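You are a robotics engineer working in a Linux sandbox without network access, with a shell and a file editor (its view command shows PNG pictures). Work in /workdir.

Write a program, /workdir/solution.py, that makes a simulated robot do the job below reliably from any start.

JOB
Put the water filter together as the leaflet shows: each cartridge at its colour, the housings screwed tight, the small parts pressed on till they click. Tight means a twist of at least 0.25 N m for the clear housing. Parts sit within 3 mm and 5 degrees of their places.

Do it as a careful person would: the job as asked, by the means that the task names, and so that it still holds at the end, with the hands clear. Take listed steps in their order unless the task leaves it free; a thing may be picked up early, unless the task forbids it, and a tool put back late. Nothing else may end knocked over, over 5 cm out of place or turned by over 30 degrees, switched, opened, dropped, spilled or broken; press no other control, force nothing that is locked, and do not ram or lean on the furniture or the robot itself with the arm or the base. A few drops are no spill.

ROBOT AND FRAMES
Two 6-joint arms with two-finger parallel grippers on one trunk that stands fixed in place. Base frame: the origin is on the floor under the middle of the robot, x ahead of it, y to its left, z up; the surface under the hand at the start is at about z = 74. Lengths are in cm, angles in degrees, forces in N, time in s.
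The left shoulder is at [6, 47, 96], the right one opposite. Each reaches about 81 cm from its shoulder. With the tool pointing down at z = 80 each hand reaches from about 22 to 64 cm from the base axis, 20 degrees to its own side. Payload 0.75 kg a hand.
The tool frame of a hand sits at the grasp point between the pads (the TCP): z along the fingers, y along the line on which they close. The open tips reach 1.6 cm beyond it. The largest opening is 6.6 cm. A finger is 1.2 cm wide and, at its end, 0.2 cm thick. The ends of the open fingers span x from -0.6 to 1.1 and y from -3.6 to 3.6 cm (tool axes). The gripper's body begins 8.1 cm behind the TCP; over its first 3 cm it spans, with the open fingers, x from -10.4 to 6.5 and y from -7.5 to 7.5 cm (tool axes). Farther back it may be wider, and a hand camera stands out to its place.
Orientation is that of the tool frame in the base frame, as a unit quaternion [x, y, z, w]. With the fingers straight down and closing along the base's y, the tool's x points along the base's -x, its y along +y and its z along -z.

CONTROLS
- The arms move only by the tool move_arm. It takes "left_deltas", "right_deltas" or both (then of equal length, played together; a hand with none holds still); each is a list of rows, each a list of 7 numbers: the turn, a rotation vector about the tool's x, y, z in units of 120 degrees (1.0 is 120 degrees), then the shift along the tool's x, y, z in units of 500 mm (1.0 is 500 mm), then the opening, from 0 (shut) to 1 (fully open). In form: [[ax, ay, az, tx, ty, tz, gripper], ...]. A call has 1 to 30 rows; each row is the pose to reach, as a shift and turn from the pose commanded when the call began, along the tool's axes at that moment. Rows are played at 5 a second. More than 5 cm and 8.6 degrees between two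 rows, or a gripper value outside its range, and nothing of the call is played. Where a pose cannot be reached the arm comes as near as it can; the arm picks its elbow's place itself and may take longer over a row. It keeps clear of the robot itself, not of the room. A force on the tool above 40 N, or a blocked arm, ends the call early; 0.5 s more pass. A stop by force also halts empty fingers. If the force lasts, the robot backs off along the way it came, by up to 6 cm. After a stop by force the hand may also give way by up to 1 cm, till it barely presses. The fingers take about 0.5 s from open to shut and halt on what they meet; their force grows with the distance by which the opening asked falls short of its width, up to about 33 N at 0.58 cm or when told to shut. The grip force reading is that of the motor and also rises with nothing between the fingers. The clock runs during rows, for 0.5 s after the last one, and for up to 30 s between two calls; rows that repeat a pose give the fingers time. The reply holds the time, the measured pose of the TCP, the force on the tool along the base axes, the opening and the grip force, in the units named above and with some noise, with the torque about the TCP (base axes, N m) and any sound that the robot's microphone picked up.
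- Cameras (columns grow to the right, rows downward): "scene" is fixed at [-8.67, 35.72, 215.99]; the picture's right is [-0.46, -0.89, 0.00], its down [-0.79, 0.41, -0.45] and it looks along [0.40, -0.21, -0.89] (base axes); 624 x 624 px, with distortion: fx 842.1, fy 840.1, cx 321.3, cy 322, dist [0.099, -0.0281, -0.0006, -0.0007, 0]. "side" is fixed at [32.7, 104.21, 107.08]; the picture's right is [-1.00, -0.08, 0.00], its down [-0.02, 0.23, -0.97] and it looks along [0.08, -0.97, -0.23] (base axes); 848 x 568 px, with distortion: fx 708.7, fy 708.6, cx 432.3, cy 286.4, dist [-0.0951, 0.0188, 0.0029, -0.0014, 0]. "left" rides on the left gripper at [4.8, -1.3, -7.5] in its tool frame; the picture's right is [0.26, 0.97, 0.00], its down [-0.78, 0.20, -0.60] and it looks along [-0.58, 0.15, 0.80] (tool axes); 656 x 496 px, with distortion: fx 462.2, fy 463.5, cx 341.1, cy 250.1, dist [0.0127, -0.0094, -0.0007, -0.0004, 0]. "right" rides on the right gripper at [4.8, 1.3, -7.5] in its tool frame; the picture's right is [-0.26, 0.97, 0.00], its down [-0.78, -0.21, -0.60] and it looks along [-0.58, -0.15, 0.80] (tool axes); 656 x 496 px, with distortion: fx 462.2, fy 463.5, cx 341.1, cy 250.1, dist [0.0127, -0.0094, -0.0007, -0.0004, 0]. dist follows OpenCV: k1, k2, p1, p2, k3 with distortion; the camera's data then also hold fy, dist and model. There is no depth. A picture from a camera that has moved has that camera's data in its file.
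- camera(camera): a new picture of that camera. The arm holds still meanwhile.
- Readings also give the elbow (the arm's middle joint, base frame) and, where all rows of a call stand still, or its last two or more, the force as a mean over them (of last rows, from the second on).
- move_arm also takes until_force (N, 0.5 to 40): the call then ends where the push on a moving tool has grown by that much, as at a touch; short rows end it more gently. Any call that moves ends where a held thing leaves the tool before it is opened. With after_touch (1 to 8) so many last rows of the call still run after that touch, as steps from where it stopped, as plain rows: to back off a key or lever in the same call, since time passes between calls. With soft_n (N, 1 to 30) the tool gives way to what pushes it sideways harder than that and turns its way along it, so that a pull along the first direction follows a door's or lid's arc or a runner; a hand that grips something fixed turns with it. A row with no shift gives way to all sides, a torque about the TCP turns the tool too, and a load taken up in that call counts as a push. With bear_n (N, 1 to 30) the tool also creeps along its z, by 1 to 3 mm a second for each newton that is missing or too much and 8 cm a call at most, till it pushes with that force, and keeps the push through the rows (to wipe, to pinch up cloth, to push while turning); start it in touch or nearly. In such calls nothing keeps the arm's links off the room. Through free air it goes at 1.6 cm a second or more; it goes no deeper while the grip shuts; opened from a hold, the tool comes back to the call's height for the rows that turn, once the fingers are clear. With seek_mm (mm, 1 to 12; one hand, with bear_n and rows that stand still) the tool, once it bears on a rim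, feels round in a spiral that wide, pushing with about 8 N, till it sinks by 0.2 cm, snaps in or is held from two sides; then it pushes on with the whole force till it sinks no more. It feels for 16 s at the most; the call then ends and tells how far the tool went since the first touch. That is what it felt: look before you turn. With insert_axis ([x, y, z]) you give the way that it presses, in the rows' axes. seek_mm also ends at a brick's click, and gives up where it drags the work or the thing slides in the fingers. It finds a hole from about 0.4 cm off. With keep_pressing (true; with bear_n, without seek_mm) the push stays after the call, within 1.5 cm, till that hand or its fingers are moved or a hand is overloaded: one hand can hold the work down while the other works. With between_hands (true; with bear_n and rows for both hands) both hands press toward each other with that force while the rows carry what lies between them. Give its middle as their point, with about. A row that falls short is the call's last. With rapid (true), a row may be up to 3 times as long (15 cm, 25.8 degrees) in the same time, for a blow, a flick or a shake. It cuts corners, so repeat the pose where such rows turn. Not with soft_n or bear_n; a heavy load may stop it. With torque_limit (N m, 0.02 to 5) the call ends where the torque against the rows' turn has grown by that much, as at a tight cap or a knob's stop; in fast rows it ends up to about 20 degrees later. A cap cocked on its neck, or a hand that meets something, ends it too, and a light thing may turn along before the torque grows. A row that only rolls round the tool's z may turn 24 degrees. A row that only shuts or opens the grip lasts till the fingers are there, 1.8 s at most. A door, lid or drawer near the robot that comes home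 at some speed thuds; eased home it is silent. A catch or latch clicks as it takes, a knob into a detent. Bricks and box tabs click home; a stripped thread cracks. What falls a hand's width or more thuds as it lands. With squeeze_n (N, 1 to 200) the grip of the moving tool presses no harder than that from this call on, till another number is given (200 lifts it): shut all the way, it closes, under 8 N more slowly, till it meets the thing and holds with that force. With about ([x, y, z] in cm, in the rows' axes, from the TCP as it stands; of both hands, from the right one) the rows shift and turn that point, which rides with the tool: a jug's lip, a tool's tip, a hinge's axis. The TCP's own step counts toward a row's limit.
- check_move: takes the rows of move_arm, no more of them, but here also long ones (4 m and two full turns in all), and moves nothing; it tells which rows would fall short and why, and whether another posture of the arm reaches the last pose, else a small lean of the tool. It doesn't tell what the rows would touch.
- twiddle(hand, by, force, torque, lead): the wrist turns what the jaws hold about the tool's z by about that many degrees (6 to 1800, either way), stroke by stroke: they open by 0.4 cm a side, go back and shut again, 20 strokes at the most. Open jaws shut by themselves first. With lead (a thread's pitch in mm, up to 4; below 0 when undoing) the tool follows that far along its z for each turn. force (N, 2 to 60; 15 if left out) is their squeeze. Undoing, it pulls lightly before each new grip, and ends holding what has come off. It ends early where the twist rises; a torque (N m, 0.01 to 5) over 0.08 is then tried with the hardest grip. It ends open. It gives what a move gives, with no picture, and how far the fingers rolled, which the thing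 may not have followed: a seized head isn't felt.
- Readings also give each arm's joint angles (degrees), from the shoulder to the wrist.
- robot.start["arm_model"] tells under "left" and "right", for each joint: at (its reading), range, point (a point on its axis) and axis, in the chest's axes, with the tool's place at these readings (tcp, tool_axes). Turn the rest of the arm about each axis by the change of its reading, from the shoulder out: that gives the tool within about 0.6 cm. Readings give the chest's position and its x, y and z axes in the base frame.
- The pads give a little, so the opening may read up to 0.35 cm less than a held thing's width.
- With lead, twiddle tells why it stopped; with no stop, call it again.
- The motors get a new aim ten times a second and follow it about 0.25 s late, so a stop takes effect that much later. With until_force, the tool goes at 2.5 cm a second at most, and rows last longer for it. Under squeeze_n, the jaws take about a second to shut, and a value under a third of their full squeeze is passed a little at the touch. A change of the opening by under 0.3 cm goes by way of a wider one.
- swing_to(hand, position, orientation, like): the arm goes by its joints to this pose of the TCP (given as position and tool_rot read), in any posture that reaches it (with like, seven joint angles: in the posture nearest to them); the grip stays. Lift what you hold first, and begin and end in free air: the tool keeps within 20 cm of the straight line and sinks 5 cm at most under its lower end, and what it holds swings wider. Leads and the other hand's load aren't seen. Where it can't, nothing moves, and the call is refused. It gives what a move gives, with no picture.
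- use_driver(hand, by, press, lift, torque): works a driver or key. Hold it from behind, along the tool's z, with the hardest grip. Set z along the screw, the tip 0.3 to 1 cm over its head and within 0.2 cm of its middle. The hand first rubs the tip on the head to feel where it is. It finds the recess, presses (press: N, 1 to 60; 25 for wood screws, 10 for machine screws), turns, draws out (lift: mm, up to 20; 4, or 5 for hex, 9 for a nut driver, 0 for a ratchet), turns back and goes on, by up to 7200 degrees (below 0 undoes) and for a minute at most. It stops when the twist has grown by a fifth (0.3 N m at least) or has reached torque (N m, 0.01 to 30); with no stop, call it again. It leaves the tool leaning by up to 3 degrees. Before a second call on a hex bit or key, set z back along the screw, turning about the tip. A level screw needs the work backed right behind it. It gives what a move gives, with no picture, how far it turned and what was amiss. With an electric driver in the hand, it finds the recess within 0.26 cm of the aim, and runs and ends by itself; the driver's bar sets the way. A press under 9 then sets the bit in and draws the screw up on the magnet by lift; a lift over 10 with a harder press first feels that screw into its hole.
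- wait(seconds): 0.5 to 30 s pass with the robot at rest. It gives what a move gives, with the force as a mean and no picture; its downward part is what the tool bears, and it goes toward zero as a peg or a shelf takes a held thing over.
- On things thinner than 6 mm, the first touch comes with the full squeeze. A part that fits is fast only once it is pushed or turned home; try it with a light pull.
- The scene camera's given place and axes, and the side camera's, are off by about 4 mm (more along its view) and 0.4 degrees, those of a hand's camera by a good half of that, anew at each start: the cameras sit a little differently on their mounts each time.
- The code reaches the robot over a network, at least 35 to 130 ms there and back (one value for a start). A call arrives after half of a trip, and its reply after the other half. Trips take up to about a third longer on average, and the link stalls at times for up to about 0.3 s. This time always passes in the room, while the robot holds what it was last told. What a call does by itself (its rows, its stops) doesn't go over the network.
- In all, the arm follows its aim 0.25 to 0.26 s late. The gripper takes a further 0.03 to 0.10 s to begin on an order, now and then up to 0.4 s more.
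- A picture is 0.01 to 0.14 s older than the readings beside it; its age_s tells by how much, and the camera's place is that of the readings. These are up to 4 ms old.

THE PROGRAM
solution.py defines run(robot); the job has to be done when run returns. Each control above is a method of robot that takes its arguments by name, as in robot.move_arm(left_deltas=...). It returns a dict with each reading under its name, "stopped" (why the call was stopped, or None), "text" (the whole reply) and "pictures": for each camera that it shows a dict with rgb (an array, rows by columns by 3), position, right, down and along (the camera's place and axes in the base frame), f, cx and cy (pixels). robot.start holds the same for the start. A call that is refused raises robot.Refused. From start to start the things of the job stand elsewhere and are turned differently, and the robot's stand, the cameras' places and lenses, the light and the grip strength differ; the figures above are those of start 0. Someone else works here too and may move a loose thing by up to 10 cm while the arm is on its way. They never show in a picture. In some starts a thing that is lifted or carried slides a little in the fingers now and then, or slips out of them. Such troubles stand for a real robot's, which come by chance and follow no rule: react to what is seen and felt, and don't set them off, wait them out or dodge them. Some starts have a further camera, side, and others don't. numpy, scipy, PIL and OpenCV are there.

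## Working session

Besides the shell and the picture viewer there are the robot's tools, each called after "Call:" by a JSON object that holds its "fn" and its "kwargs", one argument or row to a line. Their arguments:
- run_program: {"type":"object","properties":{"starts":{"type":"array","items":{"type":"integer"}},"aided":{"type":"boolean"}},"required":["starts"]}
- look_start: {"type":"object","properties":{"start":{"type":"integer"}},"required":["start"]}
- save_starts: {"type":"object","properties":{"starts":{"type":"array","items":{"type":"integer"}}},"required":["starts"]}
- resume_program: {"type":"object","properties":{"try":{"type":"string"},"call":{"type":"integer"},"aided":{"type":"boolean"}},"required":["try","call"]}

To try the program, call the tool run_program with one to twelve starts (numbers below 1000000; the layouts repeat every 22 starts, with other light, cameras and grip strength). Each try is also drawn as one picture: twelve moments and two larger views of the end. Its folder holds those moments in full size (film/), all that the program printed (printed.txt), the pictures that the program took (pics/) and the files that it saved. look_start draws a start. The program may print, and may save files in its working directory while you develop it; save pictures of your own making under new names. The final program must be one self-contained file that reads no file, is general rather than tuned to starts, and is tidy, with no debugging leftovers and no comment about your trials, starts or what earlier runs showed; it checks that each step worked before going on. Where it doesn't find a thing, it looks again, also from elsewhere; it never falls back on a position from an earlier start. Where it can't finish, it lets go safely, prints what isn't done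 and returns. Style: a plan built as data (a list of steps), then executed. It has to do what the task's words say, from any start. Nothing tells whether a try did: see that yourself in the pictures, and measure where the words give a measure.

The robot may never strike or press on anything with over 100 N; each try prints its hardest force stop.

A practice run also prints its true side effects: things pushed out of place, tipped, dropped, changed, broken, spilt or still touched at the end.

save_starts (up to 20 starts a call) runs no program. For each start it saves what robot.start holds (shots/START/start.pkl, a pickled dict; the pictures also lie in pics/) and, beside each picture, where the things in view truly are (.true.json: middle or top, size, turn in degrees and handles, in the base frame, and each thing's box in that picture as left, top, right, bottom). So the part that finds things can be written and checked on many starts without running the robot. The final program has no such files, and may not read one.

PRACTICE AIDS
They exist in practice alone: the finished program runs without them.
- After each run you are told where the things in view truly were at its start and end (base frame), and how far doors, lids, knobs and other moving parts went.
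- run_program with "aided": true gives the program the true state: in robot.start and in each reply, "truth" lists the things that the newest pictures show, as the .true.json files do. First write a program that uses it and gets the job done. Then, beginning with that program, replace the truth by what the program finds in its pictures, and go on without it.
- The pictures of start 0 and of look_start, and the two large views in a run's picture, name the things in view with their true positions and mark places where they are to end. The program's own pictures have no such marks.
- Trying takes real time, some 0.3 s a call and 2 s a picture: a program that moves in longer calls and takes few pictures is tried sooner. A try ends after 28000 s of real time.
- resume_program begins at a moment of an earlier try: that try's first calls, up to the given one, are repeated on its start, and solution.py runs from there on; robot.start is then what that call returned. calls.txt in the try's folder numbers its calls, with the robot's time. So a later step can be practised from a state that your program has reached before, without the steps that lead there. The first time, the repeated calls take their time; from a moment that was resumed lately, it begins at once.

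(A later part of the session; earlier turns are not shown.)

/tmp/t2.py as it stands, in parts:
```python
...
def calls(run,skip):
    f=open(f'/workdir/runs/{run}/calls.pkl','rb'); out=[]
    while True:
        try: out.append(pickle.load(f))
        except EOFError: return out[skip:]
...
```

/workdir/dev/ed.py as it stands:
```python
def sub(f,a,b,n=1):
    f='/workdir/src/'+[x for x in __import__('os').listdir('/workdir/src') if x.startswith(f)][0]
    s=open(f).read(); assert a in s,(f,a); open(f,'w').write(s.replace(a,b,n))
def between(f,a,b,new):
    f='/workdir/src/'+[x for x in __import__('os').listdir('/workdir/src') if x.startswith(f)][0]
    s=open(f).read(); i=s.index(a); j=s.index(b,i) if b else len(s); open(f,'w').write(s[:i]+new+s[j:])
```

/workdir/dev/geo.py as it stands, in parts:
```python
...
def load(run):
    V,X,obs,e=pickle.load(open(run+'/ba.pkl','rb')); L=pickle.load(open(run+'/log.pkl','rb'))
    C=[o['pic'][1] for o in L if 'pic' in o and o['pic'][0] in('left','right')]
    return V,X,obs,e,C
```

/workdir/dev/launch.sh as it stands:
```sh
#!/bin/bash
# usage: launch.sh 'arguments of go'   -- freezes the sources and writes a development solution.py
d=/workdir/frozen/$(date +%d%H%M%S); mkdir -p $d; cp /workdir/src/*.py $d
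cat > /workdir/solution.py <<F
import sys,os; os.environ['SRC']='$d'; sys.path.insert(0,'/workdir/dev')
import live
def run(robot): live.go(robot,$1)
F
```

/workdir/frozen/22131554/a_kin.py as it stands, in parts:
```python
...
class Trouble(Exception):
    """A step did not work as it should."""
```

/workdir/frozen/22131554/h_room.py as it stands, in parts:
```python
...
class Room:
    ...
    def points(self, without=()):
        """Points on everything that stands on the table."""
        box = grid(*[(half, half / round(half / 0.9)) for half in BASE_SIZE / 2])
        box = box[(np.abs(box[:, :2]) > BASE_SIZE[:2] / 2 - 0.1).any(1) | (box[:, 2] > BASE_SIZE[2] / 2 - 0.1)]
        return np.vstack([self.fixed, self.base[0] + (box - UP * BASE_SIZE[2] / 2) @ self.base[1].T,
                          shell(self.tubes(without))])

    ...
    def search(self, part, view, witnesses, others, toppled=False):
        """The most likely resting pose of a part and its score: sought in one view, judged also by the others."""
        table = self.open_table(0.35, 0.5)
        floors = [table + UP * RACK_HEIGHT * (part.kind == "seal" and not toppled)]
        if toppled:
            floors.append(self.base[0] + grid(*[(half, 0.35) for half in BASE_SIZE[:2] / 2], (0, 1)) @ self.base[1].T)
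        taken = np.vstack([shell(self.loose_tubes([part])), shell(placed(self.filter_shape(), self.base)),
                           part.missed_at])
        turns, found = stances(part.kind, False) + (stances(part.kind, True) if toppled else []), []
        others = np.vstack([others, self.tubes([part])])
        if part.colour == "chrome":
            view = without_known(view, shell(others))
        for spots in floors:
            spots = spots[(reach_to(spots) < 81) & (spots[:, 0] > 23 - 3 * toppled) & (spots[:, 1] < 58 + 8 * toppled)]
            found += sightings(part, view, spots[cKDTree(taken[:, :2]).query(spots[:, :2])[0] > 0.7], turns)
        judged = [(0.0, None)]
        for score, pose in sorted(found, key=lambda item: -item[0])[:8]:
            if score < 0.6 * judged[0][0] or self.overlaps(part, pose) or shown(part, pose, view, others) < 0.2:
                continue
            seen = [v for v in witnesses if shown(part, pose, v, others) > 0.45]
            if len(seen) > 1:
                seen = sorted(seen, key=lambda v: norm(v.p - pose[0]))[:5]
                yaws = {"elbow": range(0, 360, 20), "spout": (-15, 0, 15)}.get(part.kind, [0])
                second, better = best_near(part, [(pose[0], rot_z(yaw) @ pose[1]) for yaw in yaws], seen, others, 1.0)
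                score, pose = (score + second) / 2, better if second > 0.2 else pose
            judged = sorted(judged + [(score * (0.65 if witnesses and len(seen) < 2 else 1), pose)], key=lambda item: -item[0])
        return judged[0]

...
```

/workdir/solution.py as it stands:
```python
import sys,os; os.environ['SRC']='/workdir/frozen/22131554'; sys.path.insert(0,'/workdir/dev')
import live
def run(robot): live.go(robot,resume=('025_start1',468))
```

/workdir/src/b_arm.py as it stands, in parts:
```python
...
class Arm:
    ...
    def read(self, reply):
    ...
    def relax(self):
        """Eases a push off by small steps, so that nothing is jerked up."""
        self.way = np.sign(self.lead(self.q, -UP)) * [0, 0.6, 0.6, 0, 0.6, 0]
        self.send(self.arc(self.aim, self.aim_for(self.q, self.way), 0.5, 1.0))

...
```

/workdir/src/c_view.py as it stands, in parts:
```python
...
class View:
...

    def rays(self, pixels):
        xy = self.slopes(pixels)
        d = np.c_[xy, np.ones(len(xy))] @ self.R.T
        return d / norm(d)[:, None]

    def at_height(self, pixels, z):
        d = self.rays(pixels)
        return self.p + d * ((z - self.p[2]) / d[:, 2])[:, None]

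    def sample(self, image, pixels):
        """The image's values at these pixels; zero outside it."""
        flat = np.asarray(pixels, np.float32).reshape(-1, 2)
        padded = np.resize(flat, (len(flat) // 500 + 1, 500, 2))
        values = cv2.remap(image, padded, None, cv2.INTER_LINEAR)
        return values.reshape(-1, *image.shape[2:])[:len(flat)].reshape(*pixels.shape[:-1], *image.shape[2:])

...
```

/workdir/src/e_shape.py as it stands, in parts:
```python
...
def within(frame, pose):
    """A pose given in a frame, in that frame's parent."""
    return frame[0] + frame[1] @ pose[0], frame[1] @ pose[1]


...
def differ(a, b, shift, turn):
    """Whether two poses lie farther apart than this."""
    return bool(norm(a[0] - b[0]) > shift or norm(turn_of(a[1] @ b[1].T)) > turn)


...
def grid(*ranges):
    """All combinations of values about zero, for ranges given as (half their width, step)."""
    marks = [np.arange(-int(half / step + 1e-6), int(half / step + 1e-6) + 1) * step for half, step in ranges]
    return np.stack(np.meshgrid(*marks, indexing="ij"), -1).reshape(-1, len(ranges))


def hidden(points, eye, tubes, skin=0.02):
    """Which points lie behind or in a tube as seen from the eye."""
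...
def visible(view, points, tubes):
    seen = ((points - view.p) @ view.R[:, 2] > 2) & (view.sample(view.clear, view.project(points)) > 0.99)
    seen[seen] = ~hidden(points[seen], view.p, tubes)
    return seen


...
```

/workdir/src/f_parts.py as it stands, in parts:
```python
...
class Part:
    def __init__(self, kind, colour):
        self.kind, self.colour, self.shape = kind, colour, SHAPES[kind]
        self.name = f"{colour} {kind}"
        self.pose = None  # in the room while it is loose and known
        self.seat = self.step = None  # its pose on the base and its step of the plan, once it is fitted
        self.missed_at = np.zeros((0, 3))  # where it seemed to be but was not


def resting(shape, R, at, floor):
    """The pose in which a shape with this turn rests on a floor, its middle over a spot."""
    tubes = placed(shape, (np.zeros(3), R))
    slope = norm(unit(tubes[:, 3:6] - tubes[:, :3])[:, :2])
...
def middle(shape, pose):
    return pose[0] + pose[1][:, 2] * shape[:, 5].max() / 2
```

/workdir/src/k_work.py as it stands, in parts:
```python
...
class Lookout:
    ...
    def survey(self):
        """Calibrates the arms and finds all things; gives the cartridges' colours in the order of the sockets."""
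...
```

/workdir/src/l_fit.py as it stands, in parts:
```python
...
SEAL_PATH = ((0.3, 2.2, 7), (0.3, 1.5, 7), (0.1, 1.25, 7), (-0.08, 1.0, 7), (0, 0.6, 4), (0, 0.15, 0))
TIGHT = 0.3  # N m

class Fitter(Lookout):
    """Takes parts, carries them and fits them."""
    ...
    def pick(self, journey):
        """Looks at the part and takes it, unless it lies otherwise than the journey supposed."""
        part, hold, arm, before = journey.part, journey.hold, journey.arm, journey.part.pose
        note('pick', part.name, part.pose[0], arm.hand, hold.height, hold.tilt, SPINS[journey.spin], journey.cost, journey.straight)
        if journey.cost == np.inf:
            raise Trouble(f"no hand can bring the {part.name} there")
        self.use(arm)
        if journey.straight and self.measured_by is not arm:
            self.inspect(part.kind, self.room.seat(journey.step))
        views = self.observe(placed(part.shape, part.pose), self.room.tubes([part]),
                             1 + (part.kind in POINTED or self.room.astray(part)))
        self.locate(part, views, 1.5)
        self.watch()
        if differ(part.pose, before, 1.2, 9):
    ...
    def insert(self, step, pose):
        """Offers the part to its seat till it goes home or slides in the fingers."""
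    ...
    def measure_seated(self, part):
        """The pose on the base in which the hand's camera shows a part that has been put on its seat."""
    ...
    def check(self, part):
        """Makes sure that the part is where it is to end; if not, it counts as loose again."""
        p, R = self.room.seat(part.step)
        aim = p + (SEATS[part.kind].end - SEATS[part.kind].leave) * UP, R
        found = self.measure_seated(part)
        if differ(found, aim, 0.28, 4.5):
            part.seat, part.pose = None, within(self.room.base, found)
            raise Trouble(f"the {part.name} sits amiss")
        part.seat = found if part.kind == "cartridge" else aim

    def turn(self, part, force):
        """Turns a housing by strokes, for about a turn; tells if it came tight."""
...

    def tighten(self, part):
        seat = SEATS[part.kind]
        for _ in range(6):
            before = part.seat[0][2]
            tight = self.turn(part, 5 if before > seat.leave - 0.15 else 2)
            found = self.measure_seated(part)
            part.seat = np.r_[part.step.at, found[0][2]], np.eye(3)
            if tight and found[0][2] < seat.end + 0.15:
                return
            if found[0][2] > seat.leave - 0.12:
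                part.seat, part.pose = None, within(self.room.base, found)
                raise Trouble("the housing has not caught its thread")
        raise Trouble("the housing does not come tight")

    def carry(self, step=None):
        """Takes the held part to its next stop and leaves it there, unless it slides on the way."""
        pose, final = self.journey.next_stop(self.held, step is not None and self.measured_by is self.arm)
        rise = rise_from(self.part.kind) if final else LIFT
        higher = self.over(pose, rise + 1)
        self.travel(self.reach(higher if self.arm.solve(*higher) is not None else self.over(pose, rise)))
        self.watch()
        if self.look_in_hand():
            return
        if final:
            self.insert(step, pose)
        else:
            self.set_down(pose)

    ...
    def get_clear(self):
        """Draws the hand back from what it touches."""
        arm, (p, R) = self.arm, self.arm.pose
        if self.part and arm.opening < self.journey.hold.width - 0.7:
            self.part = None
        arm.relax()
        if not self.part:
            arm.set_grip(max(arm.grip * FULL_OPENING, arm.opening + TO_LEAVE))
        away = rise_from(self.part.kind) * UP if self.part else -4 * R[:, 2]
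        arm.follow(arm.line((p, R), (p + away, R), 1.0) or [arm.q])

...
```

```bash
cd /workdir; cat > dev/rp.py <<'E'
# development only: replays the replies of a recorded run
import sys,resource,glob; sys.path.insert(0,'/workdir/dev')
import all as A
from all import *
class Replay:
    class Refused(Exception): pass
    def __init__(s,run,n=0):
        s.d=glob.glob(f'/workdir/runs/{run}')[0]; s.f=open(s.d+'/calls.pkl','rb'); s.n=-1; s.start=s.next('start')
        while s.n<n: pickle.load(s.f); s.n+=1
    def next(s,name):
        k,kw,o=pickle.load(s.f); s.n+=1; assert k==name,(k,name,s.n)
        for c,d in o.get('pictures',{}).items():
            im=cv2.imread(f'{s.d}/pics/{s.n:03d}_{c}.png')
            if im is not None: d['rgb']=im[...,::-1].copy()
        return o
    def __getattr__(s,name): return lambda **kw: s.next(name)
def fmt(x):
    if isinstance(x,(float,np.floating)): return f'{x:.2f}'
    if isinstance(x,np.ndarray): return '['+' '.join(fmt(v) for v in x)+']'
    if isinstance(x,(tuple,list)): return '('+' '.join(fmt(v) for v in x)+')'
    return str(x)
def mem(): return resource.getrusage(0).ru_maxrss//1000
def loud(): A.note=lambda *a: print(mem(),f'{time.process_time():.0f}s',*map(fmt,a),flush=True)
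def scene_of(run,n,f):
    d=json.load(open(glob.glob(f'/workdir/runs/{run}/pics/{n:03d}_scene.json')[0])); return d
if __name__=='__main__':
    loud(); r=Replay(sys.argv[1]); f=Fitter(r); print(mem())
    for nm in ('calibrate','track_features','find_base','fit_base','find_leaflet'):
        def w(g,nm=nm):
            def h(*a,**k):
                o=g(*a,**k); print('  ',nm,mem()); return o
            return h
        setattr(A,nm,w(getattr(A,nm)))
    print(f.survey(),mem())
E
export OMP_NUM_THREADS=1 OPENBLAS_NUM_THREADS=1; python dev/rp.py 025_start1
```

```text
96
   find_base 124
   fit_base 138[ WARN:0@0.518] global loadsave.cpp:275 findDecoder imread_('/workdir/runs/025_start1/pics/010_left.png'): can't open/read file: check file path/integrity
Traceback (most recent call last):
  File "/workdir/dev/rp.py", line 34, in <module>
    print(f.survey(),mem())
          ~~~~~~~~^^
  File "/workdir/src/k_work.py", line 95, in survey
    tours = [self.tour(arm, guess[0] + [6, 0, -2]) for arm in self.arms]
             ~~~~~~~~~^^^^^^^^^^^^^^^^^^^^^^^^^^^^
  File "/workdir/src/k_work.py", line 84, in tour
    views.append(self.cameras[arm].snap())
                 ~~~~~~~~~~~~~~~~~~~~~~^^
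  File "/workdir/src/d_calib.py", line 28, in snap
    view = View(self.arm.robot.camera(camera=self.arm.hand)["pictures"][self.arm.hand])
  File "/workdir/src/c_view.py", line 9, in __init__
    self.rgb = picture["rgb"]
               ~~~~~~~^^^^^^^
KeyError: 'rgb'
```

```bash
cd /workdir; head -16 runs/025_start1/calls.txt; ls runs/025_start1/pics | wc -l;  ls runs/025_start1/pics | grep png | head -60 | tr '\n' ' '; python - <<'E'
import pickle
f=open('/workdir/runs/025_start1/calls.pkl','rb')
for i in range(46):
    n,k,o=pickle.load(f)
    if n=='camera': print(i,o['taken'],end='; ')
E
```

```text
1 1.8 s swing_to
2 3.3 s swing_to
3 3.3 s camera
4 3.6 s camera
5 6.0 s move_arm
6 6.1 s camera
7 8.0 s move_arm
8 8.1 s camera
9 10.3 s move_arm
10 10.3 s camera
11 12.3 s move_arm
12 12.3 s camera
13 15.1 s move_arm
14 15.2 s camera
15 17.5 s move_arm
16 17.6 s camera
266
000_left.png 000_right.png 000_scene.png 000_side.png 003_scene.png 004_left.png 006_left.png 008_left.png 011_left.png 013_left.png 015_left.png 018_left.png 020_left.png 022_left.png 025_left.png 027_right.png 030_right.png 032_right.png 034_right.png 037_right.png 039_right.png 042_right.png 044_right.png 047_right.png 049_right.png 052_scene.png 055_left.png 057_left.png 060_left.png 061_scene.png 065_left.png 072_left.png 075_scene.png 077_left.png 089_left.png 094_left.png 097_left.png 099_left.png 100_scene.png 103_left.png 110_left.png 113_scene.png 114_left.png 125_right.png 127_right.png 129_right.png 130_scene.png 133_right.png 140_right.png 142_scene.png 144_right.png 153_right.png 158_right.png 160_right.png 164_left.png 166_left.png 168_left.png 169_scene.png 172_left.png 179_left.png 3 ; 4 ; 6 ; 8 ; 10 ; 12 ; 14 ; 16 ; 18 ; 20 ; 22 ; 24 ; 26 ; 28 ; 30 ; 32 ; 34 ; 36 ; 38 ; 40 ; 42 ; 44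 ; 
```

```bash
cd /workdir; python - <<'E'
s=open('dev/rp.py').read()
s=s.replace("s.n=-1; s.start=s.next('start')","s.n=-1; s.files={c:sorted(glob.glob(f'{s.d}/pics/*_{c}*.png'),key=lambda p:int(p.split('/')[-1].split('_')[0])) for c in ('left','right','scene','side')}; s.start=s.next('start')")
s=s.replace("while s.n<n: pickle.load(s.f); s.n+=1","while s.n<n: s.next(None,False)")
s=s.replace("def next(s,name):","def next(s,name,load=True):").replace("assert k==name,","assert name in(k,None),")
s=s.replace("""            im=cv2.imread(f'{s.d}/pics/{s.n:03d}_{c}.png')
            if im is not None: d['rgb']=im[...,::-1].copy()""","""            p=s.files[c].pop(0)
            if load: d['rgb']=cv2.imread(p)[...,::-1].copy()""")
open('dev/rp.py','w').write(s)
E
export OMP_NUM_THREADS=1 OPENBLAS_NUM_THREADS=1; python dev/rp.py 025_start1
```

```text
95
   find_base 122
   fit_base 137
   track_features 241
   calibrate 241
   find_base 241
   fit_base 241
   fit_base 259
259 7s survey 0.32 0.82 [56.83 -1.06 77.73] -90.18 ([-0.11 -0.00 -0.22 0.97 2.01 0.09] [-1.16 -0.12 -0.01 3.46 1.16 1.58])
   find_leaflet 262
285 8s found red seal 0.79 ([57.90 36.73 75.73] [0.00 0.00 1.00] 0.00)
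301 8s found red seal 0.74 ([48.80 36.55 75.73] [0.00 0.00 1.00] 0.00)
301 8s found red seal 0.60 ([66.82 36.90 75.73] [0.00 0.00 1.00] 0.00)
301 8s found orange cartridge 0.72 ([67.53 6.63 74.13] [0.00 0.00 1.00] 0.00)
312 8s found black cartridge 0.80 ([64.37 22.55 74.13] [0.00 0.00 1.00] 0.00)
320 8s found white cartridge 0.83 ([37.25 16.60 74.13] [0.00 0.00 1.00] 0.00)
320 8s found clear housing 0.74 ([55.28 -33.28 74.13] [0.00 0.00 1.00] 0.00)
323 9s found clear housing 0.73 ([76.10 -31.70 74.13] [0.00 0.00 1.00] 0.00)
323 9s found clear housing 0.49 ([33.40 -19.10 74.13] [0.00 0.00 1.00] 0.00)
323 9s found blue end cap 0.73 ([49.32 22.03 74.13] [0.00 0.00 1.00] 0.00)
323 9s found blue end cap 0.72 ([30.95 3.98 74.13] [0.00 0.00 1.00] 0.00)
323 9s found blue end cap 0.70 ([44.27 -10.18 74.13] [0.00 0.00 1.00] 0.00)
323 9s found yellow drain cap 0.77 ([47.40 -23.48 74.13] [0.00 0.00 1.00] 0.00)
323 10s found green elbow 0.58 ([32.70 -5.98 74.13] [0.00 0.00 1.00] -90.00)
323 10s found black knob 0.65 ([56.87 -25.07 74.13] [0.00 0.00 1.00] 0.00)
328 12s found chrome spout 0.19 ([47.40 -37.65 74.13] [0.00 0.00 1.00] 150.00)
('white', 'black', 'orange') 498
```

```bash
cd /workdir; python - <<'E'
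import sys; sys.path.insert(0,'dev')
from ed import *
sub('e_','''    seen[seen] = ~hidden(points[seen], view.p, tubes)
''','''    for some in np.array_split(np.flatnonzero(seen), 1 + seen.sum() // 1500):
        seen[some] = ~hidden(points[some], view.p, tubes)
''')
sub('k_','''            part.pose = None
            part.missed_at = np.vstack([part.missed_at, middle(part.shape, (p, R)) + grid((2, 0.8), (2, 0.8), (0, 1))])
            raise''','''            part.miss()
            raise''')
sub('f_','''where it seemed to be but was not
''','''where it seemed to be but was not

    def miss(self):
        around = middle(self.shape, self.pose) + grid((2, 0.8), (2, 0.8), (0, 1))
        self.pose, self.missed_at = None, np.vstack([self.missed_at, around])
''')
sub('l_','''            raise Trouble(f"no hand can bring''','''            part.miss()
            raise Trouble(f"no hand can bring''')
sub('l_','''        if differ(found, aim, 0.28, 4.5):
''','''        popped = self.arm.heard.rfind("pop") > self.arm.heard.rfind("snap") or found[0][2] > aim[0][2] + 0.11
        self.arm.heard = ""
        if differ(found, aim, 0.28, 4.5) or part.kind in POSTS and popped:
''')
between('l_','    def tighten(','    def carry(','''    def tighten(self, part):
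        """Screws a housing down till the twist stops the wrist, or till the fingers slip on it."""
        seat, tight, before = SEATS[part.kind], False, np.inf
        for _ in range(8):
            found = self.measure_seated(part)
            height = found[0][2]
            if differ(found, (np.r_[part.step.at, height], found[1]), 0.3, 1) or found[1][2, 2] < 0.997 \\
                    or seat.leave - 0.12 < height > before - 0.12:
                part.seat, part.pose = None, within(self.room.base, found)
                raise Trouble("the housing has not caught its thread")
            part.seat = np.r_[part.step.at, height], np.eye(3)
            if height < seat.end + 0.15 and (tight or before < seat.end + 0.15):
                return
            tight, before = self.turn(part, 5 if height > seat.leave - 0.15 else 2), height
        raise Trouble("the housing does not come tight")

''')
sub('l_','''            self.part = None
        arm.relax()
''','''            step = self.journey.step
            if step and not differ(within(arm.pose, self.held), within(self.room.base, self.room.seat(step)), 7, 180):
                self.part.step, self.part.seat = step, self.room.seat(step)
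            self.part = None
        arm.relax()
''')
sub('l_','TIGHT = 0.3 ','TIGHT = 0.33 ')
E
export OMP_NUM_THREADS=1 OPENBLAS_NUM_THREADS=1; python dev/rp.py 025_start1 | tail -1
```

```text
('white', 'black', 'orange') 323
```

```bash
cd /workdir; cat > dev/build.py <<'E'
# joins the sources into one file, without the development calls
import ast,glob,sys,builtins,symtable
text=''.join(open(f).read() for f in sorted(glob.glob('/workdir/src/*.py')))
drop=set()
for n in ast.walk(ast.parse(text)):
    if isinstance(n,ast.Expr) and any(isinstance(c,ast.Call) and getattr(c.func,'id','') in('note','shot') for c in ast.walk(n)):
        drop|=set(range(n.lineno-1,n.end_lineno))
lines=[l for k,l in enumerate(text.split('\n')) if k not in drop]; text='\n'.join(lines)
top=symtable.symtable(text,'s','exec'); known={s.get_name() for s in top.get_symbols() if s.is_assigned() or s.is_imported() or s.is_namespace()}|set(dir(builtins)); used=set()
def walk(t):
    for s in t.get_symbols():
        if s.is_global() and s.is_referenced():
            used.add(s.get_name())
            if s.get_name() not in known: print('UNDEFINED',s.get_name(),t.get_name())
        if t.get_type()=='function' and s.is_local() and not s.is_referenced() and s.get_name()!='_' and not any(s.get_name() in [x.get_name() for x in c.get_symbols() if x.is_free()] for c in t.get_children()): print('unused local',s.get_name(),t.get_name())
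    for c in t.get_children(): walk(c)
walk(top); print('unused:',known-used-set(dir(builtins))-{'run'})
tree=ast.parse(text); attrs={n.attr for n in ast.walk(tree) if isinstance(n,ast.Attribute)}
print('unused methods:',[f.name for c in tree.body if isinstance(c,ast.ClassDef) for f in c.body if isinstance(f,ast.FunctionDef) and f.name not in attrs and f.name[0]!='_'])
for k,l in enumerate(lines):
    if len(l)>120: print('long',k+1,l[:60])
out=sys.argv[1] if len(sys.argv)>1 else '/workdir/solution.py'; open(out,'w').write(text); print(len(lines),'lines ->',out)
E
python dev/build.py /tmp/built.py
```

```text
unused local points reach_to
unused local p0 send
unused local R0 send
unused local self line
unused local .0 genexpr
unused local self arc
unused local step arc
unused local least arc
unused local force press
unused local self sample
unused local .0 genexpr
unused local .0 genexpr
unused local opening finger_corners
unused local side finger_corners
unused local x finger_corners
unused local at poses
unused local turned poses
unused local .0 genexpr
unused local .0 genexpr
unused local .0 genexpr
unused local .0 genexpr
unused local round_ skin
unused local radius skin
unused local x misses
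unused local .0 genexpr
unused local .0 genexpr
unused local .0 genexpr
unused local rolls stances
unused local centre any_slant
unused local .0 genexpr
unused local .0 genexpr
unused local .0 genexpr
unused local ring shell
unused local p arm_tubes
unused local R arm_tubes
unused local without filter_shape
unused local without loose_tubes
unused local .0 genexpr
unused local columns map_clutter
unused local .0 genexpr
unused local along rack_ribs
unused local .0 genexpr
unused local .0 genexpr
unused local .0 genexpr
unused local p heights
unused local R heights
unused local opening heights
unused local .0 genexpr
unused local .0 genexpr
unused local .0 genexpr
unused local free rest_spots
unused local .0 genexpr
unused local .0 genexpr
unused local base too_far
unused local .0 genexpr
unused local .0 genexpr
unused local .0 genexpr
unused local offset offer_seal
unused local ahead offer_seal
unused local .0 genexpr
unused local p measure_seated
unused local R measure_seated
unused local spread measure_seated
unused local self blocks
unused local .0 genexpr
unused local .0 genexpr
unused local colours make_plan
unused local .0 genexpr
unused: set()
unused methods: ['at_height']
long 1100             judged = sorted(judged + [(score * (0.65 if witn
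2119 lines -> /tmp/built.py
```

```bash
cd /workdir; sed -i "/unused local/d" dev/build.py; python - <<'E'
import sys; sys.path.insert(0,'dev')
from ed import *
between('c_','    def at_height(','    def sample(','')
between('c_','    def rays(','    def sample(','')
sub('h_','''            judged = sorted(judged + [(score * (0.65 if witnesses and len(seen) < 2 else 1), pose)], key=lambda item: -item[0])
''','''            judged.append((score * (0.65 if witnesses and len(seen) < 2 else 1), pose))
            judged.sort(key=lambda item: -item[0])
''')
E
grep -n "rays\|at_height" src/*.py; python dev/build.py /tmp/built.py; dev/launch.sh ""; cat solution.py
```

```text
unused: set()
unused methods: []
2111 lines -> /tmp/built.py
import sys,os; os.environ['SRC']='/workdir/frozen/22140417'; sys.path.insert(0,'/workdir/dev')
import live
def run(robot): live.go(robot,)
```

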